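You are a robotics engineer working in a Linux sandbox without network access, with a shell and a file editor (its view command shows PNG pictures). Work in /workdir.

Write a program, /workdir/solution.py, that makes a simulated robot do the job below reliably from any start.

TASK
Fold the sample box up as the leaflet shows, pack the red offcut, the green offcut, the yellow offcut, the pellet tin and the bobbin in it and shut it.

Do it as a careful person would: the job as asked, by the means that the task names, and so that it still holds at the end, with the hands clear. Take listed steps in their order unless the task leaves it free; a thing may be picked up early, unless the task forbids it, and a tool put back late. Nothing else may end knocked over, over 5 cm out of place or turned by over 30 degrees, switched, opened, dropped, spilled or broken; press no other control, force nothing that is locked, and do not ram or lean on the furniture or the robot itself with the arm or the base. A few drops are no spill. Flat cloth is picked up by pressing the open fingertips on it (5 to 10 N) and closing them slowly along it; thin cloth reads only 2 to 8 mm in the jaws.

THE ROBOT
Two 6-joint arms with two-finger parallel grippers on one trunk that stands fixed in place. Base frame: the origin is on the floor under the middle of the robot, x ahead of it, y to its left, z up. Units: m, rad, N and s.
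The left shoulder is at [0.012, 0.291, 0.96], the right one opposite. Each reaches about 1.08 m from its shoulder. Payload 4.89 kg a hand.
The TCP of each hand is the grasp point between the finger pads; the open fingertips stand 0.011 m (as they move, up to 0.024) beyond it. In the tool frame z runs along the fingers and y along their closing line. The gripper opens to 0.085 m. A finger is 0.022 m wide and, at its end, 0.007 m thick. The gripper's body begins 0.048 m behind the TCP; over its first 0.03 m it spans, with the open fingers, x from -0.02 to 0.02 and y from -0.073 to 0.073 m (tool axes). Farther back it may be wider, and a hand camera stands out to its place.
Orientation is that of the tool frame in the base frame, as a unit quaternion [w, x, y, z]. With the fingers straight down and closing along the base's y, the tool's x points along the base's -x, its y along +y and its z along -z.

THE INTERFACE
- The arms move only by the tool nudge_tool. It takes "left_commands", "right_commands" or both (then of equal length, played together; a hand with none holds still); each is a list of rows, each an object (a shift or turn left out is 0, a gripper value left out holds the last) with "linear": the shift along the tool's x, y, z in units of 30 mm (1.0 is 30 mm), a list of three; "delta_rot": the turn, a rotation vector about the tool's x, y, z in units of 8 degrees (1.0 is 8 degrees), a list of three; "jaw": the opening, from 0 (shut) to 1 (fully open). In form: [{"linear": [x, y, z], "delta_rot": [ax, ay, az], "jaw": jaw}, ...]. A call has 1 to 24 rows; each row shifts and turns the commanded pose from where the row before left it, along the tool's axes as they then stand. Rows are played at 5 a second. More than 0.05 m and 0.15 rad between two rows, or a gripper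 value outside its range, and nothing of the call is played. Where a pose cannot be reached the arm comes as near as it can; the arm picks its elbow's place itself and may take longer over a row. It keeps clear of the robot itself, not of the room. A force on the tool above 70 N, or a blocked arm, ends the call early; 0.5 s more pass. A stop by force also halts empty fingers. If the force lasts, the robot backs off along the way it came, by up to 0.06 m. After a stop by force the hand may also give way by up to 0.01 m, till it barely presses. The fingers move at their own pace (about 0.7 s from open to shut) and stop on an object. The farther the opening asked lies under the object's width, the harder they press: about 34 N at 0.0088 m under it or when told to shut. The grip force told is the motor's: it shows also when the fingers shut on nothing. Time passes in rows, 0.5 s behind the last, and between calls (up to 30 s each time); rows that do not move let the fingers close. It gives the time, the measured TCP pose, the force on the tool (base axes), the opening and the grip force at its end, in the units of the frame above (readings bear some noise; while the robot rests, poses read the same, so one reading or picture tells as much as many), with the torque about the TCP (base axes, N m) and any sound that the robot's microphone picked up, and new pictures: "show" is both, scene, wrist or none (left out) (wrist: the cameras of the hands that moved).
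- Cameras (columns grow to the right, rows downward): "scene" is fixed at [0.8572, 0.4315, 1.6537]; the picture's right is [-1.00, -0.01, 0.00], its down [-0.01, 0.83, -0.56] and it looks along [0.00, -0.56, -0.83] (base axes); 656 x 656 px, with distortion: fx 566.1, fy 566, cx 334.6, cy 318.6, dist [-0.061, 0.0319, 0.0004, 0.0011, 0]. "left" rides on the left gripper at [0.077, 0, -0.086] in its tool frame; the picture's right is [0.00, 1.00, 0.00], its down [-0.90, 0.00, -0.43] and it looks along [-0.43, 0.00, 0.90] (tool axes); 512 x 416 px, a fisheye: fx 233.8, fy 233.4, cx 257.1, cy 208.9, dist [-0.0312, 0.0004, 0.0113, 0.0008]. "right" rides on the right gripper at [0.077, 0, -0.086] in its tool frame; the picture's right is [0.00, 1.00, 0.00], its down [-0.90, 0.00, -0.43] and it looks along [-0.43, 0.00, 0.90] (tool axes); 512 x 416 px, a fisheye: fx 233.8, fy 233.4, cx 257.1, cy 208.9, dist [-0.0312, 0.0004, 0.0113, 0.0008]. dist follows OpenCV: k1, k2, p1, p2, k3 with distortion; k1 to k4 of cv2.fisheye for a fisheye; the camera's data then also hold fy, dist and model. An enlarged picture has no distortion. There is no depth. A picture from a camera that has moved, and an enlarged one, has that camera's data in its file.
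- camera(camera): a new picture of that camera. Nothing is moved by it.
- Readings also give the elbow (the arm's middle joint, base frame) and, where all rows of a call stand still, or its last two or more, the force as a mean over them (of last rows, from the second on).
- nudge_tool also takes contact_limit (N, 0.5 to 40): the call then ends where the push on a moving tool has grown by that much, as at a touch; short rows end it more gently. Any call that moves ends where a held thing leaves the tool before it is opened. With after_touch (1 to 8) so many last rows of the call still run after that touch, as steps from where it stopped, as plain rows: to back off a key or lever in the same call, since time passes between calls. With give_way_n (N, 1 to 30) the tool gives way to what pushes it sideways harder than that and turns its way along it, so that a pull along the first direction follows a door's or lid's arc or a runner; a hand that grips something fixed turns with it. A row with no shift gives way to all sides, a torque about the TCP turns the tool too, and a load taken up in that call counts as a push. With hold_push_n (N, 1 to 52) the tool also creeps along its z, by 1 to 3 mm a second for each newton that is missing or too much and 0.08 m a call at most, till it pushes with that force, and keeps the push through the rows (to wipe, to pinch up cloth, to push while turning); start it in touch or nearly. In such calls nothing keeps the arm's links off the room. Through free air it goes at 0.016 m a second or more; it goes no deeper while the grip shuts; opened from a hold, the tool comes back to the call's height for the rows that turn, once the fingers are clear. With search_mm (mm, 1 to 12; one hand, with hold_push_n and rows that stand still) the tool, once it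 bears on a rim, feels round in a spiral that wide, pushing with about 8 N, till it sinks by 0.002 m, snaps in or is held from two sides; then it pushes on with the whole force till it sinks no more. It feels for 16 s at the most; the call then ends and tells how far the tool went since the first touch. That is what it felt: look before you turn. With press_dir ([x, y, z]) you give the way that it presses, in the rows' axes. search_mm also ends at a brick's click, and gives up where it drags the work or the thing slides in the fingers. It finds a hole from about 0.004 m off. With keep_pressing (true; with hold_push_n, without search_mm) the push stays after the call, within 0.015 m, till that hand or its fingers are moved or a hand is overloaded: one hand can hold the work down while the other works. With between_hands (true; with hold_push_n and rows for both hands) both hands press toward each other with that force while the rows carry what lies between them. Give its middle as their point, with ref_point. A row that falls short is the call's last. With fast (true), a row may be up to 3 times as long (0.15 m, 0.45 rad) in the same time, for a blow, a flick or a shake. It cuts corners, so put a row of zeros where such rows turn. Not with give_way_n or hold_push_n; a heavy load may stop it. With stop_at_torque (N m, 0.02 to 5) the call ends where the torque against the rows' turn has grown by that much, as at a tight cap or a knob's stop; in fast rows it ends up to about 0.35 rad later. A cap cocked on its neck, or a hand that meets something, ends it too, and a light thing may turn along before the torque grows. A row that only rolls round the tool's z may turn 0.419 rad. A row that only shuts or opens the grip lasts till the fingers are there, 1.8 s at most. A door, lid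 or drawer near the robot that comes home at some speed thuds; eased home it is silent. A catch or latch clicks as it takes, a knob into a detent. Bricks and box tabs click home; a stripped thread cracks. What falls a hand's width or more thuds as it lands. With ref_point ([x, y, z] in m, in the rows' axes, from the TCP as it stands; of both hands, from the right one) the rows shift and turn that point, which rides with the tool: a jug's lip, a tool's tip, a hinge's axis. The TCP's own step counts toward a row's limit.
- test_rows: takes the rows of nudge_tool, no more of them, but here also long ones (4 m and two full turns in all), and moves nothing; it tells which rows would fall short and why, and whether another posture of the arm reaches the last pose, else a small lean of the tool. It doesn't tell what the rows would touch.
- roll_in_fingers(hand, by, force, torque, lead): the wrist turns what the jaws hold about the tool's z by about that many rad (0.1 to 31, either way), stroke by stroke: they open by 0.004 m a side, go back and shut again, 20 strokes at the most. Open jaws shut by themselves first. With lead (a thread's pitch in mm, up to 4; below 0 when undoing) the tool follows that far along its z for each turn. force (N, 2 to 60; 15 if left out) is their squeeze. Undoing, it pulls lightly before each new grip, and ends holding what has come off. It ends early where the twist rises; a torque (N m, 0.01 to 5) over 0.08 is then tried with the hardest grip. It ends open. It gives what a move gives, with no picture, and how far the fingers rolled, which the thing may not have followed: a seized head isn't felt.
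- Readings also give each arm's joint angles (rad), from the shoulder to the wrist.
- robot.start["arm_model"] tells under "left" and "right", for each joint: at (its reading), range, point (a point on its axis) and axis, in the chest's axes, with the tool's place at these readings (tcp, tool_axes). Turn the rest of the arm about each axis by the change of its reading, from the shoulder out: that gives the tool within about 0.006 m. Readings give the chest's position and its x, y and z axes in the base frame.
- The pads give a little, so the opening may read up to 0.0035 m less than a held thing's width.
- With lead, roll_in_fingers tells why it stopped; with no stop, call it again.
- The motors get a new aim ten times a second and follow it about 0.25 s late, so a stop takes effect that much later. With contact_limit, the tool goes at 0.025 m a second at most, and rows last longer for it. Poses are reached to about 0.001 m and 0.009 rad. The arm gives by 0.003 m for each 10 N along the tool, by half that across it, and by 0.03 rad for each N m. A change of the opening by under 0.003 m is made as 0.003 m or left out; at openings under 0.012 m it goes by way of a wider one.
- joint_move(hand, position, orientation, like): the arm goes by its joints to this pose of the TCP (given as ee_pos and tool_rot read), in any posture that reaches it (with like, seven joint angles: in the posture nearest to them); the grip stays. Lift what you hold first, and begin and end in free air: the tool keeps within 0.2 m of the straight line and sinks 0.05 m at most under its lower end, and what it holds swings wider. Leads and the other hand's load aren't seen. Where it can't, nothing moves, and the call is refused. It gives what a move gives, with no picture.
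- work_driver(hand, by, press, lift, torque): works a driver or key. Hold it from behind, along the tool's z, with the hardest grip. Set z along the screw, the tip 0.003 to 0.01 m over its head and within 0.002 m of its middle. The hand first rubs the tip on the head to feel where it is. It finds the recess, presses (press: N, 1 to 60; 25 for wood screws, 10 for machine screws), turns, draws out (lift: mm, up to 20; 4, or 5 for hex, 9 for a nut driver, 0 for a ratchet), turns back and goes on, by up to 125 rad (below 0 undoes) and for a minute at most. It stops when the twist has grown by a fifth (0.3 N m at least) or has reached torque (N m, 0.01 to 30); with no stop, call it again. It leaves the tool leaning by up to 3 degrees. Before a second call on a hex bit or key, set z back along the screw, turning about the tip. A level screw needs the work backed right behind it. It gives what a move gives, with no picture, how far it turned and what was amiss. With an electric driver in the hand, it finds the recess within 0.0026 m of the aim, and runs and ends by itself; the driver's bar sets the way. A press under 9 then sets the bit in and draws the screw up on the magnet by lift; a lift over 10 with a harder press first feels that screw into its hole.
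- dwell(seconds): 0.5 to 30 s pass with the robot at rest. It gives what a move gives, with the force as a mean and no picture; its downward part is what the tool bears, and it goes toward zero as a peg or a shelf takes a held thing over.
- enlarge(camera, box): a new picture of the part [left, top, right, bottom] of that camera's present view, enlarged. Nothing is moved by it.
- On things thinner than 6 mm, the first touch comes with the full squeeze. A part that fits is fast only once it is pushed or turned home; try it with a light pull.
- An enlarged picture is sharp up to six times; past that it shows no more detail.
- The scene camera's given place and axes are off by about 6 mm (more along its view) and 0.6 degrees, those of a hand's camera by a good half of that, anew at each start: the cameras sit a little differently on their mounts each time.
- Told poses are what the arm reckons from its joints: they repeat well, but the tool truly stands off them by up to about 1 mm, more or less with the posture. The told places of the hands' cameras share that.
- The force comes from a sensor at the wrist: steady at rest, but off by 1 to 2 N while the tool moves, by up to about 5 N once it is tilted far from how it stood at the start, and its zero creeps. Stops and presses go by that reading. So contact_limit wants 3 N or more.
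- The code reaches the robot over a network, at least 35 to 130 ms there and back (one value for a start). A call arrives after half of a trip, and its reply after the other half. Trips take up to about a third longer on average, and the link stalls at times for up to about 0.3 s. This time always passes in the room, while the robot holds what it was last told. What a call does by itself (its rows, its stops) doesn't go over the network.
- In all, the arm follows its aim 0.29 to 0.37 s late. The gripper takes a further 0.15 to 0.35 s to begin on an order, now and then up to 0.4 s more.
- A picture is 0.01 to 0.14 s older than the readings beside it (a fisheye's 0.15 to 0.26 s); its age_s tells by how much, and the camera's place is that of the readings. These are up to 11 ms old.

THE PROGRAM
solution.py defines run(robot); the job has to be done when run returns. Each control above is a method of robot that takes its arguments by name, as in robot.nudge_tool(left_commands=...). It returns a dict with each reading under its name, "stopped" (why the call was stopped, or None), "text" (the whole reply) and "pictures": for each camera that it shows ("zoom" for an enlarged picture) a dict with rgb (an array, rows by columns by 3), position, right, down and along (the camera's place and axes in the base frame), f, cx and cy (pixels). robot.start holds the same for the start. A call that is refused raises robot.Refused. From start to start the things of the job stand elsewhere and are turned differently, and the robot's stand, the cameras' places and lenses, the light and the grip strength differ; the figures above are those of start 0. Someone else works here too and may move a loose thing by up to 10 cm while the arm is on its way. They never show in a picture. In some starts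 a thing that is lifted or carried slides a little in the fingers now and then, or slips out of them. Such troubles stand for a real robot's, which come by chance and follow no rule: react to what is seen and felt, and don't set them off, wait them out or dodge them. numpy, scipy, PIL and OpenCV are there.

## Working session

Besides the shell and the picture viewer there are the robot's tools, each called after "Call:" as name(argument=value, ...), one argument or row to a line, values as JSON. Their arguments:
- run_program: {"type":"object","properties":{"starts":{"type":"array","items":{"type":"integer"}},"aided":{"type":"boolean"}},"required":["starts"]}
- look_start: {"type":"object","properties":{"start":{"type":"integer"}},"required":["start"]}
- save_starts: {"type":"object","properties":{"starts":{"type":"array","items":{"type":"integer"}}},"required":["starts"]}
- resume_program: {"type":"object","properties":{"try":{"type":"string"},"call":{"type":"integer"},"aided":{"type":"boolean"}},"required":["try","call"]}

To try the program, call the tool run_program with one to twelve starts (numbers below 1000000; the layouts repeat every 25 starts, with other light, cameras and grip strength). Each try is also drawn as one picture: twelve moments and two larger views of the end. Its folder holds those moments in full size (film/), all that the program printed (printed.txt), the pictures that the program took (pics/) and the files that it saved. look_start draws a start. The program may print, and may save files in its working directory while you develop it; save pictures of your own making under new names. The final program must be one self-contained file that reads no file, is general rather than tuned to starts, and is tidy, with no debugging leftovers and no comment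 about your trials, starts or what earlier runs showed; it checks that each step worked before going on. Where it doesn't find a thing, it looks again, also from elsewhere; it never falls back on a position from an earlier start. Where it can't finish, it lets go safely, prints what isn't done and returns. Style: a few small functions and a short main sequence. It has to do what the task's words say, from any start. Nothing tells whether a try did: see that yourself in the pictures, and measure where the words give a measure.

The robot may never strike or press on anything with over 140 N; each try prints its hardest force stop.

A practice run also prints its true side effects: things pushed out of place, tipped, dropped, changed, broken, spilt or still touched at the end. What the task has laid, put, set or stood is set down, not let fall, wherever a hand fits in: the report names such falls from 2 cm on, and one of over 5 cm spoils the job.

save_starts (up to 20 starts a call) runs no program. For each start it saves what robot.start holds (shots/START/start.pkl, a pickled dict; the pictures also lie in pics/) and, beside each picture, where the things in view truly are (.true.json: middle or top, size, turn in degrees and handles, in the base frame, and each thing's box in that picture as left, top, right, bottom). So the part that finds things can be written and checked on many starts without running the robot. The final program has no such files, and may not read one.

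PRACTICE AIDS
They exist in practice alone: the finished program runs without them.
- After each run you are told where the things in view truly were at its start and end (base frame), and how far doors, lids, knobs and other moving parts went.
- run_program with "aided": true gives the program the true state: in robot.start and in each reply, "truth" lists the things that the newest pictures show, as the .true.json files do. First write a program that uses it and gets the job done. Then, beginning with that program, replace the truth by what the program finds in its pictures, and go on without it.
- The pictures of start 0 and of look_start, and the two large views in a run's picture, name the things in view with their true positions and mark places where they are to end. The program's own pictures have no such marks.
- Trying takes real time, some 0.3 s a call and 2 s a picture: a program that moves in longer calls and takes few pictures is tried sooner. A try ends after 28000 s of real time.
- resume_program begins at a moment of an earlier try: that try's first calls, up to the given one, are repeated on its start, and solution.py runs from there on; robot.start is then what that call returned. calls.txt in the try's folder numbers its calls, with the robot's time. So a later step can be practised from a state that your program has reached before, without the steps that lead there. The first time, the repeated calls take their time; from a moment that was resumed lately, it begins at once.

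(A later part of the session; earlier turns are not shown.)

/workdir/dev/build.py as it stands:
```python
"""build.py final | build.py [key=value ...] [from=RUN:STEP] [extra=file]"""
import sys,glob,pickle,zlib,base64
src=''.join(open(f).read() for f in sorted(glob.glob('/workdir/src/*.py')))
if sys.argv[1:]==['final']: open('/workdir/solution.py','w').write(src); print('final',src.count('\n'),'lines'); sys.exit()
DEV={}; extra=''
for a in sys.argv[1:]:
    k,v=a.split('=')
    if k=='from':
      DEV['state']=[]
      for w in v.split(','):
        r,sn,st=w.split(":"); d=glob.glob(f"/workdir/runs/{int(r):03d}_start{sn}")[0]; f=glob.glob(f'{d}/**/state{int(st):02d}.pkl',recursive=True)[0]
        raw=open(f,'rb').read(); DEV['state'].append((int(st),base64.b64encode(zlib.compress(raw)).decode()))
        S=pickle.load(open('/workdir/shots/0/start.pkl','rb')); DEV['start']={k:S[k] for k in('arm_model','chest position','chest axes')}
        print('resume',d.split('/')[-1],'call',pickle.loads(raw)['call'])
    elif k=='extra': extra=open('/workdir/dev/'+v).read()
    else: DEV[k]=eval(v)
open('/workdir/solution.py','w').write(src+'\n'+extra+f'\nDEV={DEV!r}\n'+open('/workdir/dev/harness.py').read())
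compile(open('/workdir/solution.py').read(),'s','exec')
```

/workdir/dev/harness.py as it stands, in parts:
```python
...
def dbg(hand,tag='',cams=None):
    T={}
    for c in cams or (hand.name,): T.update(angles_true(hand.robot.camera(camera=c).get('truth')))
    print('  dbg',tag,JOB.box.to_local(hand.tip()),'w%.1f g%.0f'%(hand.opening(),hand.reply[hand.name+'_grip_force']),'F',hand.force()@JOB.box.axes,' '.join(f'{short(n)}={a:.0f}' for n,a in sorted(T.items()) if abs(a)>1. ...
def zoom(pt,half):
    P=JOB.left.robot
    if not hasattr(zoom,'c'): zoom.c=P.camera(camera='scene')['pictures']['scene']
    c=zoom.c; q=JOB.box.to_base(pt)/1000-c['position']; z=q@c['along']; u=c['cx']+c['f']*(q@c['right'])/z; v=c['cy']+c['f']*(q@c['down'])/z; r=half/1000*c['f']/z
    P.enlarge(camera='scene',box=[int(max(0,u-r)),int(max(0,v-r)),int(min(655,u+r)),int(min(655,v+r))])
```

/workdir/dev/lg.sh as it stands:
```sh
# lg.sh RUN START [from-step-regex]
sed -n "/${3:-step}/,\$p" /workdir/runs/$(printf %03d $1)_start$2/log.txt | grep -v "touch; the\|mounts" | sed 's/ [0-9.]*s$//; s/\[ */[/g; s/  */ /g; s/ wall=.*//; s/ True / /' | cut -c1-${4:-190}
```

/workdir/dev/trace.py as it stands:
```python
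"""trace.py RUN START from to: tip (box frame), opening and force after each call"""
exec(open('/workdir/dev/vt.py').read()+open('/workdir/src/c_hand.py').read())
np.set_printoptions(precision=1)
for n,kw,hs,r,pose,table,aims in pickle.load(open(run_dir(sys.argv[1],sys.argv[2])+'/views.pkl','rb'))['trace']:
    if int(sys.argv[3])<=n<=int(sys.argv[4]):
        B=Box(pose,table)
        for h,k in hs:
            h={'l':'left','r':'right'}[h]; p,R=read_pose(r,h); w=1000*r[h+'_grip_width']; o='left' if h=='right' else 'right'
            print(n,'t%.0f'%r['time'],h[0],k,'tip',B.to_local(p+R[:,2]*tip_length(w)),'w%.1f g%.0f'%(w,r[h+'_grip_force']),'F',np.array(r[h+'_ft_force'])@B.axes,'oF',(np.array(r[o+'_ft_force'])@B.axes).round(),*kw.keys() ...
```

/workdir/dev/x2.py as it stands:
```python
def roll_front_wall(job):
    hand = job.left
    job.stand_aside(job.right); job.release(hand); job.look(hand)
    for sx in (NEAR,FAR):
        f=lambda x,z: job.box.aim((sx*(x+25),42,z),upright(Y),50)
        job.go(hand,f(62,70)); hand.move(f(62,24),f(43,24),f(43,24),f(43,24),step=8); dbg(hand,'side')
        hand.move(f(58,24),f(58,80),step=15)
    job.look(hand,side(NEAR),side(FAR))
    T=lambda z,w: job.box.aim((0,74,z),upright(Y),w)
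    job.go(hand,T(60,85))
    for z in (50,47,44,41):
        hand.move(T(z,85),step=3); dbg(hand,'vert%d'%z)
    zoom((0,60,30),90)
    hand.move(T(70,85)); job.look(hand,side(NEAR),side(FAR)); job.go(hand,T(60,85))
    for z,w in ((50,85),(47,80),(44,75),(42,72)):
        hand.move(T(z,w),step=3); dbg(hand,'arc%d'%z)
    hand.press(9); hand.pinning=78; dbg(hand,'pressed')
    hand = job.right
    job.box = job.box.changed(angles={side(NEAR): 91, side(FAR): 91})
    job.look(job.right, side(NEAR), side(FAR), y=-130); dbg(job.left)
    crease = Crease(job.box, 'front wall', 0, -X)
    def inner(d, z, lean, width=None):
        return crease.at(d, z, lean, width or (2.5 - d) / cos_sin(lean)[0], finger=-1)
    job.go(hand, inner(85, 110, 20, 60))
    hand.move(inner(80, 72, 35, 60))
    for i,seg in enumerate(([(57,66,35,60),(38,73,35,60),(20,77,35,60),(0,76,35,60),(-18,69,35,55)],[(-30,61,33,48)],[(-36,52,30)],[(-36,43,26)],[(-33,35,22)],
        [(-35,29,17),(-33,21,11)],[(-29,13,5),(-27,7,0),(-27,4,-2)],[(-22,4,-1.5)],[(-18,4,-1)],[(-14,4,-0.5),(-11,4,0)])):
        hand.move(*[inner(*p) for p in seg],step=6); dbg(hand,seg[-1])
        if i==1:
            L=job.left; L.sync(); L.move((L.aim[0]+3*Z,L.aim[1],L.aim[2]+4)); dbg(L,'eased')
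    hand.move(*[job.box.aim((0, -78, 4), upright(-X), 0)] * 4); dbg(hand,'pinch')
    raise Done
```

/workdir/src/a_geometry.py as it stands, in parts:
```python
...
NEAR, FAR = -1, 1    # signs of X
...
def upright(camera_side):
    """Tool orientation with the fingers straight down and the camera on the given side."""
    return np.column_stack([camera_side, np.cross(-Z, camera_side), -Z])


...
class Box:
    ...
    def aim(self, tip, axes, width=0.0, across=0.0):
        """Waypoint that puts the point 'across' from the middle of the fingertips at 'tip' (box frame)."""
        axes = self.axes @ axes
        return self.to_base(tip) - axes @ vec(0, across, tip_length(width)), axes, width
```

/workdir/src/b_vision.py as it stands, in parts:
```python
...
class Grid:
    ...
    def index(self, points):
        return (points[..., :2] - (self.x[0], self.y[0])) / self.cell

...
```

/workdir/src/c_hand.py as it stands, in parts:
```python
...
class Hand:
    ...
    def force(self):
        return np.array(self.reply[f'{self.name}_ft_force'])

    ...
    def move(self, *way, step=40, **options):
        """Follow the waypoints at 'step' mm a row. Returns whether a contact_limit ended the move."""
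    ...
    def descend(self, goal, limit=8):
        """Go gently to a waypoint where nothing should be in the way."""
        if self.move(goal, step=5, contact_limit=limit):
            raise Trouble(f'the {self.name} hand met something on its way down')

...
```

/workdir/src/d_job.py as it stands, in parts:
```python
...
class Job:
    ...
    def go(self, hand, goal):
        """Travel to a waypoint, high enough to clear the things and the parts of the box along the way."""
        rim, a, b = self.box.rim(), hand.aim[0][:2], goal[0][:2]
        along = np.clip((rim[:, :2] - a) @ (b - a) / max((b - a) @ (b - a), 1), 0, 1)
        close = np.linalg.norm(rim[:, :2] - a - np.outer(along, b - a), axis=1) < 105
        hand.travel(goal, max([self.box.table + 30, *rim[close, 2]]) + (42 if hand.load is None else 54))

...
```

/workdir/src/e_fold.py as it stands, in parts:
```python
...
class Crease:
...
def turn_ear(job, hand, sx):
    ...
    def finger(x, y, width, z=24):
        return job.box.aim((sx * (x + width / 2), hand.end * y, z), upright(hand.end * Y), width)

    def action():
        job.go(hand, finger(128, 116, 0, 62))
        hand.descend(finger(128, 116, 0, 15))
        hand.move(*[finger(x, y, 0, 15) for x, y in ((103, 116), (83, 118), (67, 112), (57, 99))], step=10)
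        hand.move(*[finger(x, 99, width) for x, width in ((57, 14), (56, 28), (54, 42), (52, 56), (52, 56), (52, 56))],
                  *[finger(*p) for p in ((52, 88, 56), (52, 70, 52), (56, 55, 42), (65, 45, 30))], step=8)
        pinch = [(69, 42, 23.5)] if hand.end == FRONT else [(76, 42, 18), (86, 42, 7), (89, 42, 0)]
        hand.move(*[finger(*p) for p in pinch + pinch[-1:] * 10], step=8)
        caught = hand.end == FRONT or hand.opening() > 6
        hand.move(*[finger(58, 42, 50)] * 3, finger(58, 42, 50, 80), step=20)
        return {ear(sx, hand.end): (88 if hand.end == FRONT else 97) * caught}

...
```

```bash
cd /workdir; python3 - <<'E'
s=open('src/e_fold.py').read()
s=s.replace('''        hand.move(*[finger(58, 42, 50)] * 3, finger(58, 42, 50, 80), step=20)
''','''        hand.move(*[finger(58, 42, 50)] * 3, *[finger(42, 42, 50)] * 3, finger(58, 42, 50), finger(58, 42, 50, 80), step=12)
''')
open('src/e_fold.py','w').write(s)
s=open('dev/x2.py').read()
a=s.index('    for sx in (NEAR,FAR):'); b=s.index('    T=lambda')
s=s[:a]+s[b:]
s=s.replace("    zoom((0,60,30),90)\n","")
s=s.replace("hand.move(*[inner(*p) for p in seg],step=6); dbg(hand,seg[-1])","hand.move(*[inner(*p) for p in seg],step=6); dbg(hand,seg[-1])\n        if hand.force()[2]>25: raise Done")
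open('dev/x2.py','w').write(s)
E
python3 dev/build.py tries=2 extra=x2.py 'hide=("nbe","fbe")'
```

```text
(no output)
```

Call:
run_program(
  starts=[0,1,6,2],
  aided=true,
)

```text
start 0: the program ran to its end; ended at 232 s after 103 calls; force stops 0; side effects: none; picture: runs/062_start0/film.png
truly, at the start (base frame, m): sample box middle [0.822, -0.17, 0.741], turned 11.0 degrees; red offcut middle [0.888, -0.499, 0.752], turned -105.0 degrees; sample box inside top [0.822, -0.168, 0.743], turned 11.0 degrees; green offcut middle [0.738, -0.536, 0.752], turned 127.0 degrees; yellow offcut middle [0.955, -0.389, 0.752], turned -10.0 degrees; pellet tin middle [1.047, -0.397, 0.755], turned 80.0 degrees; bobbin middle [0.948, 0.23, 0.755], turned 84.0 degrees; sample box left lid wing middle [0.677, 0.015, 0.741], turned to 0.0 degrees (shut 90.0, open 0.0); sample box lid flap middle [0.762, 0.128, 0.741], turned to 0.0 degrees (shut 90.0, open 0.0); sample box left back ear middle [0.688, -0.089, 0.741], turned to 0.0 degrees (shut 90.0, open 0.0); sample box lid middle [0.781, 0.033, 0.741], turned to -0.0 degrees (shut 90.0, open 0.0); sample box left front ear middle [0.73, -0.298, 0.741], turned to -0.0 degrees (shut 90.0, open 0.0); sample box back wall middle [0.801, -0.066, 0.741], turned to -0.0 degrees (shut 90.0, open 0.0); sample box left side middle [0.708, -0.193, 0.741], turned to 0.0 degrees (shut 90.0, open 0.0); sample box right lid wing middle [0.884, 0.057, 0.741], turned to 0.0 degrees (shut 90.0, open 0.0)
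truly, at the end (base frame, m): sample box middle [0.762, -0.031, 0.741], turned -14.0 degrees; red offcut middle [0.888, -0.499, 0.752], turned -105.0 degrees; sample box inside top [0.762, -0.03, 0.743], turned -14.0 degrees; green offcut middle [0.738, -0.536, 0.752], turned 127.0 degrees; yellow offcut middle [0.955, -0.389, 0.752], turned -10.0 degrees; pellet tin middle [1.047, -0.397, 0.755], turned 80.0 degrees; bobbin middle [0.948, 0.23, 0.755], turned 84.0 degrees; sample box left side middle [0.668, -0.008, 0.766], turned to 76.9 degrees (shut 90.0, open 0.0); sample box back wall middle [0.788, 0.072, 0.742], turned to 0.2 degrees (shut 90.0, open 0.0); sample box right front ear middle [0.814, -0.126, 0.775], turned to 87.8 degrees (shut 90.0, open 0.0); sample box right side middle [0.859, -0.056, 0.764], turned to 68.7 degrees (shut 90.0, open 0.0); sample box left back ear middle [0.694, 0.095, 0.765], turned to -0.4 degrees (shut 90.0, open 0.0); sample box left front ear middle [0.676, -0.091, 0.772], turned to 88.6 degrees (shut 90.0, open 0.0); sample box right back ear middle [0.885, 0.047, 0.764], turned to 0.1 degrees (shut 90.0, open 0.0); sample box front wall middle [0.736, -0.134, 0.742], turned to 0.4 degrees (shut 90.0, open 0.0); sample box wall top middle [0.729, -0.161, 0.742], turned to -0.0 degrees (shut 90.0, open 0.0)
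truly, parts that move: sample box left lid wing turns from 90 (shut) to 0 (open) degrees: 0 at the start, 0 to 0 on the way, -0 at the end; sample box lid flap turns from 90 (shut) to 0 (open) degrees: 0 at the start, 0 to 0 on the way, 0 at the end; sample box left back ear turns from 90 (shut) to 0 (open) degrees: 0 at the start, -0.4 to 0.1 on the way, -0.4 at the end; sample box lid turns from 90 (shut) to 0 (open) degrees: -0 at the start, -0.7 to -0 on the way, -0.7 at the end; sample box left front ear turns from 90 (shut) to 0 (open) degrees: -0 at the start, -0.2 to 157.1 on the way, 88.6 at the end; sample box back wall turns from 90 (shut) to 0 (open) degrees: -0 at the start, -0 to 0.6 on the way, 0.2 at the end; sample box left side turns from 90 (shut) to 0 (open) degrees: 0 at the start, 0 to 133.9 on the way, 76.9 at the end; sample box right lid wing turns from 90 (shut) to 0 (open) degrees: 0 at the start, 0 to 0.2 on the way, 0.2 at the end
turning in the near front ear: the near front ear stands at only 54 degrees
turning in the near front ear: the near front ear stands at only 0 degrees
Not done: turning in the near front ear did not succeed.
end step 6 t=232 wall=343

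start 1: the program ran to its end; ended at 386 s after 198 calls; force stops 0; side effects: lot box front is still touched; lot box inner is still touched; lot box right back ear is still touched; lot box left back ear is still touched; picture: runs/062_start1/film.png
truly, at the start (base frame, m): sample box middle [0.829, -0.008, 0.741], turned -3.0 degrees; red offcut middle [0.706, -0.338, 0.752], turned -75.0 degrees; sample box inside top [0.829, -0.006, 0.743], turned -3.0 degrees; green offcut middle [0.985, -0.192, 0.752], turned -164.0 degrees; yellow offcut middle [1.027, -0.373, 0.752], turned 110.0 degrees; pellet tin middle [0.928, -0.323, 0.755], turned 16.0 degrees; bobbin middle [0.738, 0.343, 0.755], turned 169.0 degrees; sample box left front ear middle [0.707, -0.108, 0.741], turned to -0.0 degrees (shut 90.0, open 0.0); sample box left back ear middle [0.72, 0.104, 0.741], turned to 0.0 degrees (shut 90.0, open 0.0); sample box left lid wing middle [0.736, 0.208, 0.741], turned to 0.0 degrees (shut 90.0, open 0.0); sample box inner wall middle [0.82, -0.169, 0.741], turned to 0.0 degrees (shut 90.0, open 0.0); sample box wall top middle [0.821, -0.142, 0.741], turned to -0.0 degrees (shut 90.0, open 0.0); sample box front wall middle [0.823, -0.114, 0.741], turned to -0.0 degrees (shut 90.0, open 0.0); sample box left side middle [0.713, -0.001, 0.741], turned to 0.0 degrees (shut 90.0, open 0.0); sample box lid middle [0.841, 0.199, 0.741], turned to 0.0 degrees (shut 90.0, open 0.0); sample box back wall middle [0.835, 0.098, 0.741], turned to -0.0 degrees (shut 90.0, open 0.0)
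truly, at the end (base frame, m): sample box middle [0.746, -0.035, 0.742], turned 0.0 degrees; red offcut middle [0.706, -0.338, 0.752], turned -75.0 degrees; sample box inside top [0.746, -0.033, 0.743], turned 0.0 degrees; green offcut middle [0.985, -0.192, 0.752], turned -164.0 degrees; yellow offcut middle [1.027, -0.373, 0.752], turned 110.0 degrees; pellet tin middle [0.928, -0.323, 0.755], turned 16.0 degrees; bobbin middle [0.71, 0.395, 0.755], turned 169.0 degrees; sample box inner wall middle [0.745, -0.11, 0.769], turned to 109.6 degrees (shut 90.0, open 0.0); sample box front wall middle [0.745, -0.116, 0.766], turned to 90.0 degrees (shut 90.0, open 0.0); sample box wall top middle [0.745, -0.113, 0.792], turned to 70.5 degrees (shut 90.0, open 0.0); sample box right front ear middle [0.807, -0.113, 0.765], turned to 89.6 degrees (shut 90.0, open 0.0); sample box back wall middle [0.746, 0.072, 0.741], turned to 0.0 degrees (shut 90.0, open 0.0); sample box left front ear middle [0.684, -0.113, 0.765], turned to 89.6 degrees (shut 90.0, open 0.0); sample box right back ear middle [0.81, 0.039, 0.765], turned to 98.3 degrees (shut 90.0, open 0.0); sample box left back ear middle [0.682, 0.039, 0.765], turned to 100.0 degrees (shut 90.0, open 0.0); sample box right side middle [0.836, -0.035, 0.766], turned to 91.7 degrees (shut 90.0, open 0.0)
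truly, parts that move: sample box left front ear turns from 90 (shut) to 0 (open) degrees: -0 at the start, -2.9 to 159.8 on the way, 89.6 at the end; sample box left back ear turns from 90 (shut) to 0 (open) degrees: 0 at the start, -2.9 to 172 on the way, 100 at the end; sample box left lid wing turns from 90 (shut) to 0 (open) degrees: 0 at the start, 0 to 0 on the way, 0 at the end; sample box inner wall turns from 90 (shut) to 0 (open) degrees: 0 at the start, 0 to 109.6 on the way, 109.6 at the end; sample box wall top turns from 90 (shut) to 0 (open) degrees: -0 at the start, -0 to 97.5 on the way, 70.5 at the end; sample box front wall turns from 90 (shut) to 0 (open) degrees: -0 at the start, -0.1 to 90.5 on the way, 90 at the end; sample box left side turns from 90 (shut) to 0 (open) degrees: 0 at the start, 0 to 135.9 on the way, 92 at the end; sample box lid turns from 90 (shut) to 0 (open) degrees: 0 at the start, -0.6 to 0 on the way, -0.1 at the end
end step 10 t=386 wall=588

start 6: the program ran to its end; ended at 346 s after 179 calls; force stops 0; side effects: lot box front is still touched; lot box inner is still touched; lot box right back ear is still touched; lot box left back ear is still touched; picture: runs/062_start6/film.png
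truly, at the start (base frame, m): sample box middle [0.72, -0.067, 0.741], turned 6.0 degrees; red offcut middle [0.86, -0.315, 0.752], turned 91.0 degrees; sample box inside top [0.72, -0.065, 0.743], turned 6.0 degrees; green offcut middle [0.988, -0.199, 0.752], turned -66.0 degrees; yellow offcut middle [0.872, -0.437, 0.752], turned -87.0 degrees; pellet tin middle [1.072, -0.335, 0.755], turned 130.0 degrees; bobbin middle [0.903, 0.484, 0.755], turned 98.0 degrees; sample box left lid wing middle [0.591, 0.13, 0.741], turned to 0.0 degrees (shut 90.0, open 0.0); sample box left back ear middle [0.593, 0.025, 0.741], turned to 0.0 degrees (shut 90.0, open 0.0); sample box lid middle [0.697, 0.139, 0.741], turned to 0.0 degrees (shut 90.0, open 0.0); sample box back wall middle [0.708, 0.039, 0.741], turned to -0.0 degrees (shut 90.0, open 0.0); sample box inner wall middle [0.738, -0.227, 0.741], turned to -0.0 degrees (shut 90.0, open 0.0); sample box left side middle [0.605, -0.08, 0.741], turned to 0.0 degrees (shut 90.0, open 0.0); sample box lid flap middle [0.686, 0.235, 0.741], turned to 0.0 degrees (shut 90.0, open 0.0); sample box left front ear middle [0.617, -0.187, 0.741], turned to -0.0 degrees (shut 90.0, open 0.0); sample box wall top middle [0.735, -0.2, 0.741], turned to -0.0 degrees (shut 90.0, open 0.0)
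truly, at the end (base frame, m): sample box middle [0.699, -0.045, 0.741], turned 2.0 degrees; red offcut middle [0.86, -0.315, 0.752], turned 91.0 degrees; sample box inside top [0.699, -0.043, 0.743], turned 2.0 degrees; green offcut middle [0.988, -0.199, 0.752], turned -66.0 degrees; yellow offcut middle [0.872, -0.437, 0.752], turned -87.0 degrees; pellet tin middle [1.072, -0.335, 0.755], turned 130.0 degrees; bobbin middle [0.903, 0.484, 0.755], turned 98.0 degrees; sample box inner wall middle [0.701, -0.12, 0.769], turned to 110.0 degrees (shut 90.0, open 0.0); sample box front wall middle [0.701, -0.126, 0.766], turned to 90.0 degrees (shut 90.0, open 0.0); sample box wall top middle [0.701, -0.123, 0.792], turned to 70.1 degrees (shut 90.0, open 0.0); sample box back wall middle [0.695, 0.061, 0.741], turned to 0.0 degrees (shut 90.0, open 0.0); sample box right front ear middle [0.763, -0.121, 0.765], turned to 89.6 degrees (shut 90.0, open 0.0); sample box left front ear middle [0.64, -0.125, 0.765], turned to 89.6 degrees (shut 90.0, open 0.0); sample box left back ear middle [0.633, 0.028, 0.765], turned to 96.7 degrees (shut 90.0, open 0.0); sample box right back ear middle [0.76, 0.032, 0.765], turned to 96.8 degrees (shut 90.0, open 0.0); sample box left side middle [0.608, -0.048, 0.766], turned to 91.8 degrees (shut 90.0, open 0.0)
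truly, parts that move: sample box left lid wing turns from 90 (shut) to 0 (open) degrees: 0 at the start, 0 to 0 on the way, -0 at the end; sample box left back ear turns from 90 (shut) to 0 (open) degrees: 0 at the start, 0 to 172.1 on the way, 96.7 at the end; sample box lid turns from 90 (shut) to 0 (open) degrees: 0 at the start, -0.6 to 0 on the way, -0.1 at the end; sample box back wall turns from 90 (shut) to 0 (open) degrees: -0 at the start, -0 to 0.5 on the way, 0 at the end; sample box inner wall turns from 90 (shut) to 0 (open) degrees: -0 at the start, -0 to 110 on the way, 110 at the end; sample box left side turns from 90 (shut) to 0 (open) degrees: 0 at the start, 0 to 125.9 on the way, 91.8 at the end; sample box lid flap turns from 90 (shut) to 0 (open) degrees: 0 at the start, 0 to 0 on the way, 0 at the end; sample box left front ear turns from 90 (shut) to 0 (open) degrees: -0 at the start, -0 to 159.1 on the way, 89.6 at the end
end step 10 t=345 wall=558

start 2: the program ran to its end; ended at 174 s after 86 calls; force stops 0; side effects: none; picture: runs/062_start2/film.png
truly, at the start (base frame, m): sample box middle [0.788, 0.026, 0.741], turned -15.0 degrees; red offcut middle [0.945, -0.212, 0.752], turned -83.0 degrees; sample box inside top [0.789, 0.027, 0.743], turned -15.0 degrees; green offcut middle [1.026, -0.245, 0.752], turned -93.0 degrees; yellow offcut middle [0.676, -0.388, 0.752], turned -93.0 degrees; pellet tin middle [0.754, -0.354, 0.755], turned 151.0 degrees; bobbin middle [0.743, 0.525, 0.755], turned 64.0 degrees; sample box inner wall middle [0.746, -0.13, 0.741], turned to 0.0 degrees (shut 90.0, open 0.0); sample box left back ear middle [0.704, 0.158, 0.741], turned to 0.0 degrees (shut 90.0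, open 0.0); sample box left side middle [0.676, 0.056, 0.741], turned to 0.0 degrees (shut 90.0, open 0.0); sample box wall top middle [0.753, -0.104, 0.741], turned to -0.0 degrees (shut 90.0, open 0.0); sample box left front ear middle [0.648, -0.047, 0.741], turned to -0.0 degrees (shut 90.0, open 0.0); sample box front wall middle [0.76, -0.077, 0.741], turned to -0.0 degrees (shut 90.0, open 0.0); sample box left lid wing middle [0.742, 0.257, 0.741], turned to 0.0 degrees (shut 90.0, open 0.0); sample box back wall middle [0.816, 0.128, 0.741], turned to -0.0 degrees (shut 90.0, open 0.0); sample box right front ear middle [0.872, -0.109, 0.741], turned to -0.0 degrees (shut 90.0, open 0.0)
truly, at the end (base frame, m): sample box middle [0.686, 0.036, 0.741], turned -7.0 degrees; red offcut middle [0.945, -0.212, 0.752], turned -83.0 degrees; sample box inside top [0.686, 0.038, 0.743], turned -7.0 degrees; green offcut middle [1.026, -0.245, 0.752], turned -93.0 degrees; yellow offcut middle [0.676, -0.388, 0.752], turned -93.0 degrees; pellet tin middle [0.754, -0.354, 0.755], turned 151.0 degrees; bobbin middle [0.743, 0.525, 0.755], turned 64.0 degrees; sample box back wall middle [0.699, 0.142, 0.741], turned to 0.0 degrees (shut 90.0, open 0.0); sample box left side middle [0.571, 0.05, 0.742], turned to 0.1 degrees (shut 90.0, open 0.0); sample box left back ear middle [0.584, 0.155, 0.742], turned to 0.1 degrees (shut 90.0, open 0.0); sample box right side middle [0.801, 0.022, 0.742], turned to 0.2 degrees (shut 90.0, open 0.0); sample box front wall middle [0.673, -0.069, 0.742], turned to 0.0 degrees (shut 90.0, open 0.0); sample box right back ear middle [0.814, 0.127, 0.742], turned to 0.2 degrees (shut 90.0, open 0.0); sample box wall top middle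 [0.67, -0.097, 0.742], turned to 0.0 degrees (shut 90.0, open 0.0); sample box left front ear middle [0.558, -0.057, 0.742], turned to 0.0 degrees (shut 90.0, open 0.0); sample box lid middle [0.711, 0.242, 0.741], turned to -0.0 degrees (shut 90.0, open 0.0)
truly, parts that move: sample box inner wall turns from 90 (shut) to 0 (open) degrees: 0 at the start, 0 to 0 on the way, -0 at the end; sample box left back ear turns from 90 (shut) to 0 (open) degrees: 0 at the start, 0 to 0.1 on the way, 0.1 at the end; sample box left side turns from 90 (shut) to 0 (open) degrees: 0 at the start, 0 to 0.1 on the way, 0.1 at the end; sample box wall top turns from 90 (shut) to 0 (open) degrees: -0 at the start, -0 to -0 on the way, 0 at the end; sample box left front ear turns from 90 (shut) to 0 (open) degrees: -0 at the start, -0 to -0 on the way, 0 at the end; sample box front wall turns from 90 (shut) to 0 (open) degrees: -0 at the start, -0 to -0 on the way, 0 at the end; sample box left lid wing turns from 90 (shut) to 0 (open) degrees: 0 at the start, 0 to 0 on the way, 0 at the end; sample box back wall turns from 90 (shut) to 0 (open) degrees: -0 at the start, -0 to -0 on the way, 0 at the end
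making room: the box does not slide
making room: the box does not slide
Not done: making room did not succeed.
end step 2 t=174 wall=209
```

```bash
cd /workdir; sh dev/lg.sh 62 1 "step 10" 170; sh dev/lg.sh 62 6 "step 10" 170; sh dev/lg.sh 62 0 "step 5" 170;  sh dev/lg.sh 62 2 "step 2" 100
```

```text
== step 10 rolling in the front wall call 140 t=323
 [144] look l [746.1 -36.9 -0.6] err [-0.3 0.7 -0.3] mis 0.003 (116, 0.97) fw=44 wt=22 iw=5/4 ns=80/70 nfe=87/89 nbe=97/97 fs=73/72 ffe=90/87 fbe=96/98
 dbg vert50 [-0.2 73.3 51.7] w85.6 g0 F [-0.3 -0.5 3.1] ffe=86 fs=75 fw=45 nfe=89 ns=70 dY -0.7
 dbg vert47 [-0.4 73.4 50.1] w86.8 g0 F [0.9 -0.6 4.1] ffe=86 fs=78 fw=45 nfe=89 ns=73 dY -0.7
 dbg vert44 [-0.5 73.1 47.6] w87.2 g0 F [0.5 -0.7 4.6] ffe=86 fs=80 fw=45 nfe=89 ns=76 dY -0.7
 dbg vert41 [0. 73.2 45.5] w87.6 g0 F [0.7 0. 4.4] ffe=86 fs=83 fw=45 nfe=89 ns=78 dY -0.7
 [156] look l [746.8 -36.8 -0.7] err [0.1 0.8 -0.4] mis 0.000 (119, 0.98) fw=44 wt=23 iw=6/4 ns=79/78 nfe=87/89 nbe=97/97 fs=79/79 ffe=89/86 fbe=96/98
 dbg arc50 [0.5 74.2 51.4] w85.2 g0 F [0.9 -0.3 3. ] ffe=86 fs=79 fw=45 nfe=89 ns=78 dY -0.7
 dbg arc47 [0.6 74.3 47.5] w77.2 g0 F [0. -0.2 3.3] ffe=86 fs=84 fw=45 nfe=89 ns=83 dY -0.7
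 dbg arc44 [0.4 74.2 45. ] w74.8 g0 F [0.2 0.1 4. ] ffe=86 fs=87 fw=45 nfe=89 ns=86 dY -0.7
 dbg arc42 [-0. 74.1 43.1] w70.8 g0 F [0.2 0.2 3.9] ffe=86 fs=89 fw=45 nfe=89 ns=88 dY -0.7
 dbg pressed [0.1 74.3 40.2] w72.0 g0 F [0.4 0.2 4.8] ffe=88 fs=92 fw=45 nfe=89 ns=91 dY -0.7
 [169] look r [747. -35.3 -0.5] err [0.4 2.3 -0.2] mis 0.002 (131, 0.98) fw=40/45 wt=29/17 iw=6/4 ns=91/92 nfe=87 nbe=97/98 fs=92/92 ffe=89 fbe=96/98
 dbg [0.2 72.7 40.2] w72.0 g0 F [0.4 0.2 4.8] fs=92 fw=45 iw=4 ns=92 wt=17 dY -2.3
 dbg (-18, 69, 35, 55) [0.4 -86.9 55. ] w56.8 g1 F [-0.5 -2.5 4.3] ffe=90 fs=92 fw=90 iw=10 nfe=90 wt=35 dY -2.3
 dbg (-30, 61, 33, 48) [0.5 -71.9 50.4] w50.8 g2 F [-1.3 -2. 5.9] ffe=90 fs=92 fw=90 iw=12 nfe=90 wt=54 dY -2.3
 dbg eased [0.6 72.8 37.6] w77.6 g2 F [1.7 -0.1 6. ] ffe=90 fs=92 fw=90 iw=12 nfe=90 wt=54 dY -1.2
 dbg (-36, 52, 30) [0.8 -65. 44.6] w48.8 g2 F [-0.2 -0.6 8. ] ffe=90 fs=92 fw=90 iw=14 nfe=90 wt=69 dY -1.2
 dbg (-36, 43, 26) [0.7 -65.1 38.8] w46.0 g4 F [-0.5 -1.1 9.1] ffe=90 fs=92 fw=90 iw=24 nfe=90 wt=82 dY -1.2
 [183] stop: stopped in row 1 (right hand): the held thing left the tool; the commanded pose is now the
 dbg (-33, 35, 22) [0.3 -65.8 29.1] w39.2 g2 F [0.9 1.7 4. ] ffe=90 fs=91 fw=88 iw=22 nfe=90 wt=97 dY -0.0
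 dbg (-33, 21, 11) [0.4 -65.2 18.6] w36.8 g2 F [0.1 1.9 4.5] ffe=90 fs=91 fw=88 iw=39 nfe=90 wt=98 dY -0.0
 dbg (-27, 4, -2) [-0.3 -68.7 4.6] w26.8 g12 F [0.1 -0.8 3.5] ffe=90 fs=91 fw=90 iw=68 nfe=90 wt=91 dY 1.1
 [190] stop: stopped in row 1 (right hand): the held thing left the tool; the commanded pose is now the
 dbg (-22, 4, -1.5) [-0.1 -71.1 4.9] w27.2 g7 F [-0.1 -0.7 1.1] ffe=90 fs=91 fw=89 iw=63 nfe=90 wt=96 dY -1.0
 dbg (-18, 4, -1) [-0.4 -72.9 5.2] w24.4 g10 F [1.1 1.1 2.1] ffe=90 fs=91 fw=89 iw=73 nfe=90 wt=89 dY -1.4
 dbg (-11, 4, 0) [-0.5 -76.7 4.4] w18.4 g15 F [-0.4 -2. 1.4] ffe=90 fs=92 fw=89 iw=93 nfe=90 wt=77 dY -3.1
 dbg pinch [0.1 -77.3 4.1] w9.2 g18 F [0.4 1.1 -1.3] ffe=90 fs=92 fw=90 iw=110 nfe=90 wt=70 dY 0.7
end step 10 t=386
== step 10 rolling in the front wall call 121 t=278
 [125] look l [697. -46.2 1.8] err [0.2 -1. -0. ] mis 0.000 (120, 0.96) fw=42 wt=26 iw=1/4 ns=72/69 nfe=86/88 nbe=97/98 fs=75/74 ffe=88/88 fbe=96/97
 dbg vert50 [-0.5 73.7 50.9] w84.8 g0 F [-0.8 -0.2 1.9] ffe=88 fs=76 fw=45 nfe=88 ns=69 dY 1.3
 dbg vert47 [0.1 73.7 49.2] w85.5 g1 F [0.5 -1. 4.4] ffe=88 fs=77 fw=45 nfe=88 ns=71 dY 1.3
 dbg vert44 [0.5 73.7 46.9] w86.4 g0 F [0.1 -0.2 4.7] ffe=88 fs=80 fw=45 nfe=88 ns=75 dY 1.3
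 dbg vert41 [-0.3 73.8 43.8] w86.8 g0 F [-0.5 -0.6 4.8] ffe=88 fs=83 fw=45 nfe=88 ns=78 dY 1.3
 [137] look l [697.8 -45.9 1.7] err [-0.6 -1.2 -0.2] mis 0.001 (122, 0.98) fw=42 wt=26 iw=0/4 ns=72/72 nfe=86/88 nbe=97/98 fs=78/77 ffe=89/88 fbe=96/97
 dbg arc50 [0. 74. 50.3] w84.8 g0 F [-0.3 -0.1 0.6] ffe=88 fs=78 fw=45 nfe=88 ns=72 dY 1.2
 dbg arc47 [0.1 74. 48. ] w80.0 g0 F [0.4 -0.4 1.8] ffe=88 fs=81 fw=45 nfe=88 ns=73 dY 1.2
 dbg arc44 [0.1 73.9 45.1] w74.7 g0 F [-0. -0.1 2.3] ffe=88 fs=84 fw=45 nfe=88 ns=77 dY 1.2
 dbg arc42 [0.4 73.8 43.1] w70.9 g0 F [0.1 -0.3 3.7] ffe=88 fs=86 fw=45 nfe=88 ns=79 dY 1.2
 dbg pressed [0.6 74. 40.4] w71.6 g0 F [0.3 -1. 4.1] ffe=88 fs=89 fw=45 nfe=88 ns=83 dY 1.2
 [150] look r [699.2 -43.4 1.6] err [0.8 1.4 -0.2] mis 0.000 (151, 0.99) fw=44/45 wt=24/20 iw=-1/4 ns=93/92 nfe=85 nbe=97/98 fs=93/92 ffe=88 fbe=96/97
 dbg [-0.9 71.4 40.4] w71.6 g0 F [0.3 -1. 4.1] fs=92 fw=45 iw=4 ns=92 wt=20 dY -1.3
 dbg (-18, 69, 35, 55) [0.9 -86.6 53.8] w56.0 g0 F [-1.1 -4.3 4.8] ffe=90 fs=92 fw=90 iw=9 nfe=90 wt=39 dY -1.3
 dbg (-30, 61, 33, 48) [0.7 -72.1 49.7] w50.1 g1 F [-0.1 -4.2 6.7] ffe=90 fs=92 fw=90 iw=12 nfe=90 wt=57 dY -1.3
 dbg eased [-0.8 71.1 33.5] w77.2 g0 F [-0.1 0.4 4.8] ffe=90 fs=92 fw=90 iw=12 nfe=90 wt=58 dY -1.0
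 dbg (-36, 52, 30) [1. -64.8 42.5] w46.4 g1 F [-1. -3.3 7.1] ffe=90 fs=92 fw=90 iw=12 nfe=90 wt=78 dY -1.0
 dbg (-36, 43, 26) [0.9 -65. 35.1] w44.9 g2 F [-0.3 -2.2 6.4] ffe=90 fs=92 fw=90 iw=11 nfe=90 wt=97 dY -0.9
 [164] stop: stopped in row 1 (right hand): the held thing left the tool; the commanded pose is now the
 dbg (-33, 35, 22) [1.1 -65.9 30.4] w40.8 g4 F [0.2 -0. 11.1] ffe=90 fs=92 fw=90 iw=28 nfe=90 wt=99 dY -0.3
 [167] stop: stopped in row 2 (right hand): the held thing left the tool; the commanded pose is now the
 dbg (-33, 21, 11) [0.2 -66.4 17.7] w36.4 g1 F [-1.5 0.9 1.8] ffe=90 fs=92 fw=88 iw=41 nfe=90 wt=97 dY -1.0
 dbg (-27, 4, -2) [0.6 -70.5 6.9] w30.8 g3 F [-2.1 -2.4 5.6] ffe=90 fs=92 fw=89 iw=57 nfe=90 wt=98 dY -1.3
 dbg (-22, 4, -1.5) [0.7 -72. 6.4] w26.0 g4 F [-0.6 1.4 5.1] ffe=90 fs=92 fw=89 iw=68 nfe=90 wt=93 dY -0.9
 dbg (-18, 4, -1) [0.3 -73.5 6.4] w23.1 g9 F [0.6 1.5 4.6] ffe=90 fs=92 fw=89 iw=77 nfe=90 wt=86 dY -1.9
 dbg (-11, 4, 0) [0.5 -77.6 6.6] w17.5 g14 F [-2.1 2.1 6. ] ffe=90 fs=92 fw=89 iw=94 nfe=90 wt=76 dY -3.3
 dbg pinch [0.7 -80. 6.1] w9.2 g22 F [-1.8 -2. 5.7] ffe=90 fw=90 iw=110 nfe=90 ns=92 wt=70 dY -1.4
end step 10 t=345
== step 5 turning in the far front ear call 67 t=145
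 [69] look r [766.1 -45.5 0.4] err [1. 1.1 -0.5] mis 0.011 (84, 1.0) ns=84/77 fs=74/73 ffe=0
 [77] look r [766.4 -45.4 0.4] err [1.2 1.2 -0.5] mis 0.011 (90, 0.98) ns=84/77 fs=71/69 ffe=88/88
== step 6 turning in the near front ear call 77 t=167
 [77] look r [766.3 -45.4 0.4] err [1.2 1.2 -0.5] mis 0.011 (91, 0.99) ns=84/77 nfe=0/-0 fs=71/69 ffe=88/88
 [85] look r [766.4 -45.5 0.3] err [1.1 0.9 -0.4] mis 0.016 (91, 0.98) ns=84/70 nfe=54/89 fs=71/69 ffe=88/88
turning in the near front ear: the near front ear stands at only 54 degrees
 [89] look l [764.3 -46.9 0.6] err [0.1 -0.7 -0.3] mis 0.014 (93, 0.99) ns=84/70 nfe=54/89 fs=70/69 ffe=89/88
 [94] look r [766.3 -45.3 0.2] err [1.5 1.1 -0.6] mis 0.018 (89, 0.96) ns=84/70 nfe=60/89 fs=71/69 ffe=89/88
 [102] look r [764.9 -28.2 -14.5] err [1.3 1.1 -0.5] mis 0.003 (80, 0.96) ns=84/77 nfe=0/89 fs=70/69 ffe=88/88
turning in the near front ear: the near front ear stands at only 0 degrees
Not done: turning in the near front ear did not succeed.
end step 6 t=232
== step 2 making room call 22 t=39
 [25] look l [788.1 26.8 -15.4] err [-0.3 1.1 -0.1] mis 0.000 (163, 1.0) 
 [29] stop: stopped in row 2 (left hand): the held thing left the tool; the commanded pose is now th
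 [32] look l [683. 37. -9.5] err [-0.2 1.3 -0.1] mis 0.000 (107, 1.0) 
 [38] look l [683. 37.1 -9.4] err [0. 1. -0.2] mis 0.000 (101, 1.0) 
 [44] look l [683.1 37.4 -9.2] err [-0.1 1.2 -0.1] mis 0.000 (103, 1.0) 
 [50] look l [683.2 36.9 -8.9] err [-0.2 0.9 -0. ] mis 0.000 (102, 1.0) 
making room: the box does not slide
 [57] look l [683.5 37.2 -8.6] err [-0. 1.3 0.1] mis 0.000 (105, 1.0) 
 [63] look l [683.5 37.2 -8.4] err [-0.1 1.2 -0.3] mis 0.000 (101, 1.0) 
 [69] look l [683.9 37.3 -8.2] err [0. 1.2 -0.2] mis 0.000 (104, 1.0) 
 [75] look l [684.8 37.3 -7.5] err [0. 0.9 -0.2] mis 0.000 (104, 1.0) 
 [81] look l [685.1 37.3 -7.4] err [0.3 1.1 -0.1] mis 0.000 (100, 1.0) 
making room: the box does not slide
Not done: making room did not succeed.
end step 2 t=174
```

```bash
cd /workdir; sh dev/lg.sh 62 6 "step 3" 150 | head -16; python3 dev/trace.py 62 6 40 72 | cut -c1-100; python3 dev/trace.py 62 0 58 66 | cut -c1-100
```

```text
== step 3 raising the near side call 31 t=59
 [34] look l [689.6 -46.2 1.6] err [-0. 0. -0.2] mis 0.000 (109, 1.0) 
 [39] look r [690.7 -45.5 1.7] err [0.9 0.8 -0.1] mis 0.000 (103, 1.0) ns=0/0
 [49] look r [695.3 -44.8 2.6] err [0.4 0.9 -0.1] mis 0.006 (106, 1.0) ns=79/72
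== step 4 raising the far side call 49 t=100
 [51] look r [695.5 -45. 2.5] err [0.6 0.7 -0.1] mis 0.005 (107, 1.0) ns=79/72 fs=0/0
 [61] look r [693. -45.8 2.1] err [-0.2 0.6 -0. ] mis 0.004 (97, 1.0) ns=79/72 fs=79/77
== step 5 turning in the far front ear call 61 t=126
 [63] look r [693.7 -45.3 2.1] err [0.5 1.1 -0.1] mis 0.004 (96, 1.0) ns=79/72 fs=78/77 ffe=0
 [71] look r [693.6 -45.5 2.1] err [0.5 0.9 -0.1] mis 0.004 (102, 0.98) ns=79/72 fs=72/70 ffe=88/88
== step 6 turning in the near front ear call 71 t=147
 [71] look r [693.6 -45.5 2.1] err [0.4 0.9 -0.1] mis 0.004 (102, 0.98) ns=79/72 nfe=0/0 fs=71/70 ffe=88/88
 [79] look r [694.4 -45.4 2.1] err [1.2 1. -0.1] mis 0.006 (112, 0.97) ns=78/67 nfe=88/89 fs=71/70 ffe=87/88
== step 7 turning in the far back ear call 79 t=168
 [79] look r [694.4 -45.4 2.1] err [1.2 1. -0.1] mis 0.004 (112, 0.97) ns=76/67 nfe=88/89 fs=71/70 ffe=87/88
 [86] look l [693.2 -46.9 2.1] err [-0.1 -0.7 -0.4] mis 0.002 (92, 0.99) ns=74/67 nfe=87/89 fs=71/70 ffe=88/88 fbe=0
40 t77 r 6 tip [-105.7  -25.1   42.5] w85.2 g0 F [ 0.1 -0.4  0.3] oF [-8.  2. 41.] 
41 t80 r 7 tip [-106.   -24.7   10.6] w85.2 g0 F [-0.5 -0.1  1.1] oF [-8.  1. 40.] contact_limit 
42 t84 r 17 tip [-79.  -25.6  37.7] w85.5 g1 F [-8.8 -2.   2.5] oF [ 0.  1. 38.] 
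43 t86 r 6 tip [-104.   -24.8    6.5] w85.2 g0 F [-0.5 -0.4  0. ] oF [-0.  1. 38.] 
44 t88 r 10 tip [-34.9 -24.6  37.9] w85.2 g0 F [-4.8 -0.8 -1.9] oF [ 3.  2. 39.] 
45 t90 r 13 tip [-27.  -24.7  34.5] w85.2 g0 F [-3.5 -0.1  0.7] oF [ 3.  2. 39.] contact_limit STOP
46 t95 r 20 tip [-23.8 -24.9  32.8] w85.2 g0 F [-2.8  1.4  2.8] oF [ 3.  2. 39.] 
47 t98 r 9 tip [-71.1 -25.4  77.8] w85.2 g0 F [-0.4 -0.6 -0.7] oF [ 3.  1. 39.] 
48 t100 r 5 tip [-10.3 -70.7 160.9] w85.2 g0 F [ 0.1 -0.1  0.2] oF [ 3.  2. 39.] 
50 t101 r 2 tip [-10.2 -69.5 159.5] w85.2 g0 F [-0.4  0.2  0.3] oF [ 3.  1. 39.] 
52 t103 r 6 tip [106.4 -24.6  43.4] w85.2 g0 F [ 0.2 -0.8  0.5] oF [ 3.  1. 39.] 
53 t105 r 7 tip [105.5 -24.8   9.3] w85.2 g0 F [ 0.2 -0.3  0.4] oF [ 3.  1. 39.] contact_limit 
54 t110 r 17 tip [ 79.6 -26.5  38.8] w85.5 g1 F [ 8.1 -3.   2.4] oF [-0.  2. 40.] 
55 t111 r 6 tip [104.1 -25.1   5.6] w85.2 g0 F [-0.4 -0.3  0.4] oF [-0.  2. 40.] 
56 t114 r 10 tip [ 35.  -25.1  38.3] w85.2 g0 F [ 4.5 -1.3 -1.4] oF [-1.  1. 40.] 
57 t117 r 13 tip [ 24.4 -25.2  32.8] w85.2 g0 F [3.2 0.1 0.6] oF [-1.  1. 40.] contact_limit STOP
58 t121 r 20 tip [ 21.8 -25.3  30.7] w85.2 g0 F [ 2.1 -0.1  3.2] oF [-0.  1. 39.] 
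59 t124 r 9 tip [ 71.5 -25.1  76.5] w85.2 g0 F [-0.1 -0.8  0.2] oF [ 0.  1. 40.] 
60 t126 r 6 tip [ -9.  -69.3 160. ] w85.2 g0 F [ 0.7 -0.4  0.4] oF [ 0.  1. 40.] 
62 t127 r 2 tip [-10.2 -70.3 160.2] w85.2 g0 F [0.5 0.2 0.1] oF [ 0.  1. 40.] 
64 t130 r 7 tip [ 128.2 -116.    61.4] w0.0 g22 F [-0.6 -0.2  0.6] oF [-0.  1. 40.] 
65 t133 r 10 tip [ 127.2 -116.5   15. ] w0.0 g22 F [-0.  -0.5  0.8] oF [ 0.  1. 40.] contact_limit 
66 t135 r 10 tip [ 57.1 -99.9  15. ] w0.0 g22 F [ 0.5 -1.   0.3] oF [ 0.  0. 40.] 
67 t139 r 16 tip [ 79.4 -45.7  24.6] w30.8 g1 F [ 0.8 -2.1  0.1] oF [-0.  1. 39.] 
68 t142 r 11 tip [ 81.1 -43.4  24.3] w21.6 g1 F [ 2.  -2.8  0.3] oF [ 0.  1. 39.] 
69 t146 r 14 tip [ 83.  -42.8  81. ] w50.4 g0 F [ 0.4 -0.5 -0.3] oF [ 0.  1. 40.] 
70 t147 r 4 tip [-10.3 -70.9 160.9] w85.2 g0 F [ 0.1 -0.1  0. ] oF [ 1.  1. 40.] 
72 t150 r 6 tip [-128.3 -116.1   62.1] w0.0 g22 F [ 0.3 -0.3  1.1] oF [ 1.  1. 40.] 
58 t122 r 6 tip [105.5 -24.   43. ] w85.1 g0 F [0.2 0.9 0.4] oF [ 1. -1. 40.] 
59 t124 r 7 tip [106.4 -25.2   9.7] w85.1 g0 F [-0.3  1.   0.5] oF [ 0. -0. 40.] contact_limit 
60 t128 r 17 tip [ 79.5 -26.   38.8] w85.7 g0 F [ 8.8 -1.2  2.3] oF [-2.  0. 40.] 
61 t130 r 6 tip [104.6 -25.6   6.3] w85.1 g0 F [0.2 1.  0.8] oF [-2. -0. 40.] 
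62 t133 r 10 tip [ 35.  -26.5  38.1] w85.1 g0 F [ 4.5  0.3 -1.4] oF [-2.  0. 40.] 
63 t135 r 13 tip [ 26.8 -26.4  34.7] w85.1 g0 F [1.8 1.1 1.7] oF [-2. -0. 40.] contact_limit STOP
64 t140 r 20 tip [ 24.4 -26.   32.8] w85.1 g0 F [ 1.8 -0.6  3.2] oF [-2.  0. 40.] 
65 t143 r 9 tip [ 70.9 -23.9  77.2] w85.1 g0 F [-0.1  0.1 -0.5] oF [-2.  0. 40.] 
66 t145 r 6 tip [ -9.9 -69.5 158.7] w85.1 g0 F [-0.3  1.5  0.1] oF [-2.  1. 40.] 
```

```bash
cd /workdir; cat > dev/x1.py <<'E'
def turn_ear(job, hand, sx):
    def finger(x, y, width, z=24):
        return job.box.aim((sx * (x + width / 2), hand.end * y, z), upright(hand.end * Y), width)
    job.go(hand, finger(128, 116, 0, 62))
    hand.descend(finger(128, 116, 0, 15))
    hand.move(*[finger(x, y, 0, 15) for x, y in ((103, 116), (83, 118), (67, 112), (57, 99))], step=10); dbg(hand,'swept')
    hand.move(*[finger(x, 99, width) for x, width in ((57, 14), (56, 28), (54, 42), (52, 56), (52, 56), (52, 56))],step=8); dbg(hand,'open')
    hand.move(*[finger(*p) for p in ((52, 88, 56), (52, 70, 52), (56, 55, 42), (65, 45, 30))], step=8); dbg(hand,'in')
    hand.move(*[finger(69,42,23.5)]*11, step=8); dbg(hand,'pinch')
    hand.move(*[finger(58, 42, 50)] * 3); dbg(hand,'rel')
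    hand.move(*[finger(42, 42, 50)] * 3,step=12); dbg(hand,'push')
    hand.move(finger(58, 42, 50),step=12); dbg(hand,'back')
    hand.move(finger(58, 42, 50,80),step=12); dbg(hand,'up')
    hand.move(finger(58, 42, 50),*[finger(42, 42, 50)] * 15,step=12); dbg(hand,'push long')
    hand.move(finger(58, 42, 50),step=3); dbg(hand,'back slow')
    hand.move(finger(58, 42, 50,80),step=12); dbg(hand,'up')
    hand.move(*[hand.aim]*24); dbg(hand,'wait')
    raise Done
E
python3 dev/build.py tries=1 extra=x1.py from=62:6:5
```

```text
resume 062_start6 call 61
```

Call:
resume_program(
  try="062_start6",
  call=61,
  aided=true,
)

```text
start 6: the program ran to its end; ended at 164 s after 26 calls; force stops 0; side effects: lot box is still touched; picture: runs/063_start6/film.png
truly, at the start (base frame, m): sample box middle [0.72, -0.067, 0.741], turned 6.0 degrees; red offcut middle [0.86, -0.315, 0.752], turned 91.0 degrees; sample box inside top [0.72, -0.065, 0.743], turned 6.0 degrees; green offcut middle [0.988, -0.199, 0.752], turned -66.0 degrees; yellow offcut middle [0.872, -0.437, 0.752], turned -87.0 degrees; pellet tin middle [1.072, -0.335, 0.755], turned 130.0 degrees; bobbin middle [0.903, 0.484, 0.755], turned 98.0 degrees; sample box left lid wing middle [0.591, 0.13, 0.741], turned to 0.0 degrees (shut 90.0, open 0.0); sample box left back ear middle [0.593, 0.025, 0.741], turned to 0.0 degrees (shut 90.0, open 0.0); sample box lid middle [0.697, 0.139, 0.741], turned to 0.0 degrees (shut 90.0, open 0.0); sample box back wall middle [0.708, 0.039, 0.741], turned to -0.0 degrees (shut 90.0, open 0.0); sample box inner wall middle [0.738, -0.227, 0.741], turned to -0.0 degrees (shut 90.0, open 0.0); sample box left side middle [0.605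, -0.08, 0.741], turned to 0.0 degrees (shut 90.0, open 0.0); sample box lid flap middle [0.686, 0.235, 0.741], turned to 0.0 degrees (shut 90.0, open 0.0); sample box left front ear middle [0.617, -0.187, 0.741], turned to -0.0 degrees (shut 90.0, open 0.0); sample box wall top middle [0.735, -0.2, 0.741], turned to -0.0 degrees (shut 90.0, open 0.0)
truly, at the end (base frame, m): sample box middle [0.693, -0.046, 0.741], turned 2.0 degrees; red offcut middle [0.86, -0.315, 0.752], turned 91.0 degrees; sample box inside top [0.693, -0.045, 0.743], turned 2.0 degrees; green offcut middle [0.988, -0.199, 0.752], turned -66.0 degrees; yellow offcut middle [0.872, -0.437, 0.752], turned -87.0 degrees; pellet tin middle [1.072, -0.335, 0.755], turned 130.0 degrees; bobbin middle [0.903, 0.484, 0.755], turned 98.0 degrees; sample box back wall middle [0.689, 0.06, 0.742], turned to 0.5 degrees (shut 90.0, open 0.0); sample box right front ear middle [0.769, -0.122, 0.775], turned to 88.9 degrees (shut 90.0, open 0.0); sample box right side middle [0.793, -0.042, 0.764], turned to 69.1 degrees (shut 90.0, open 0.0); sample box left side middle [0.594, -0.05, 0.765], turned to 71.8 degrees (shut 90.0, open 0.0); sample box left back ear middle [0.59, 0.056, 0.765], turned to 0.4 degrees (shut 90.0, open 0.0); sample box right back ear middle [0.789, 0.063, 0.764], turned to -0.4 degrees (shut 90.0, open 0.0); sample box front wall middle [0.697, -0.152, 0.742], turned to 0.3 degrees (shut 90.0, open 0.0); sample box lid middle [0.685, 0.161, 0.742], turned to -0.5 degrees (shut 90.0, open 0.0); sample box wall top middle [0.698, -0.18, 0.742], turned to -0.0 degrees (shut 90.0, open 0.0)
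truly, parts that move: sample box left lid wing turns from 90 (shut) to 0 (open) degrees: 0 at the start, 0 to 0 on the way, 0 at the end; sample box left back ear turns from 90 (shut) to 0 (open) degrees: 0 at the start, 0 to 0.4 on the way, 0.4 at the end; sample box lid turns from 90 (shut) to 0 (open) degrees: 0 at the start, -0.5 to 0 on the way, -0.5 at the end; sample box back wall turns from 90 (shut) to 0 (open) degrees: -0 at the start, -0 to 0.5 on the way, 0.5 at the end; sample box inner wall turns from 90 (shut) to 0 (open) degrees: -0 at the start, -0 to -0 on the way, -0 at the end; sample box left side turns from 90 (shut) to 0 (open) degrees: 0 at the start, 0 to 125.9 on the way, 71.8 at the end; sample box lid flap turns from 90 (shut) to 0 (open) degrees: 0 at the start, 0 to 0 on the way, 0 at the end; sample box left front ear turns from 90 (shut) to 0 (open) degrees: -0 at the start, -0 to -0 on the way, 0 at the end
end step 5 t=164 wall=75
```

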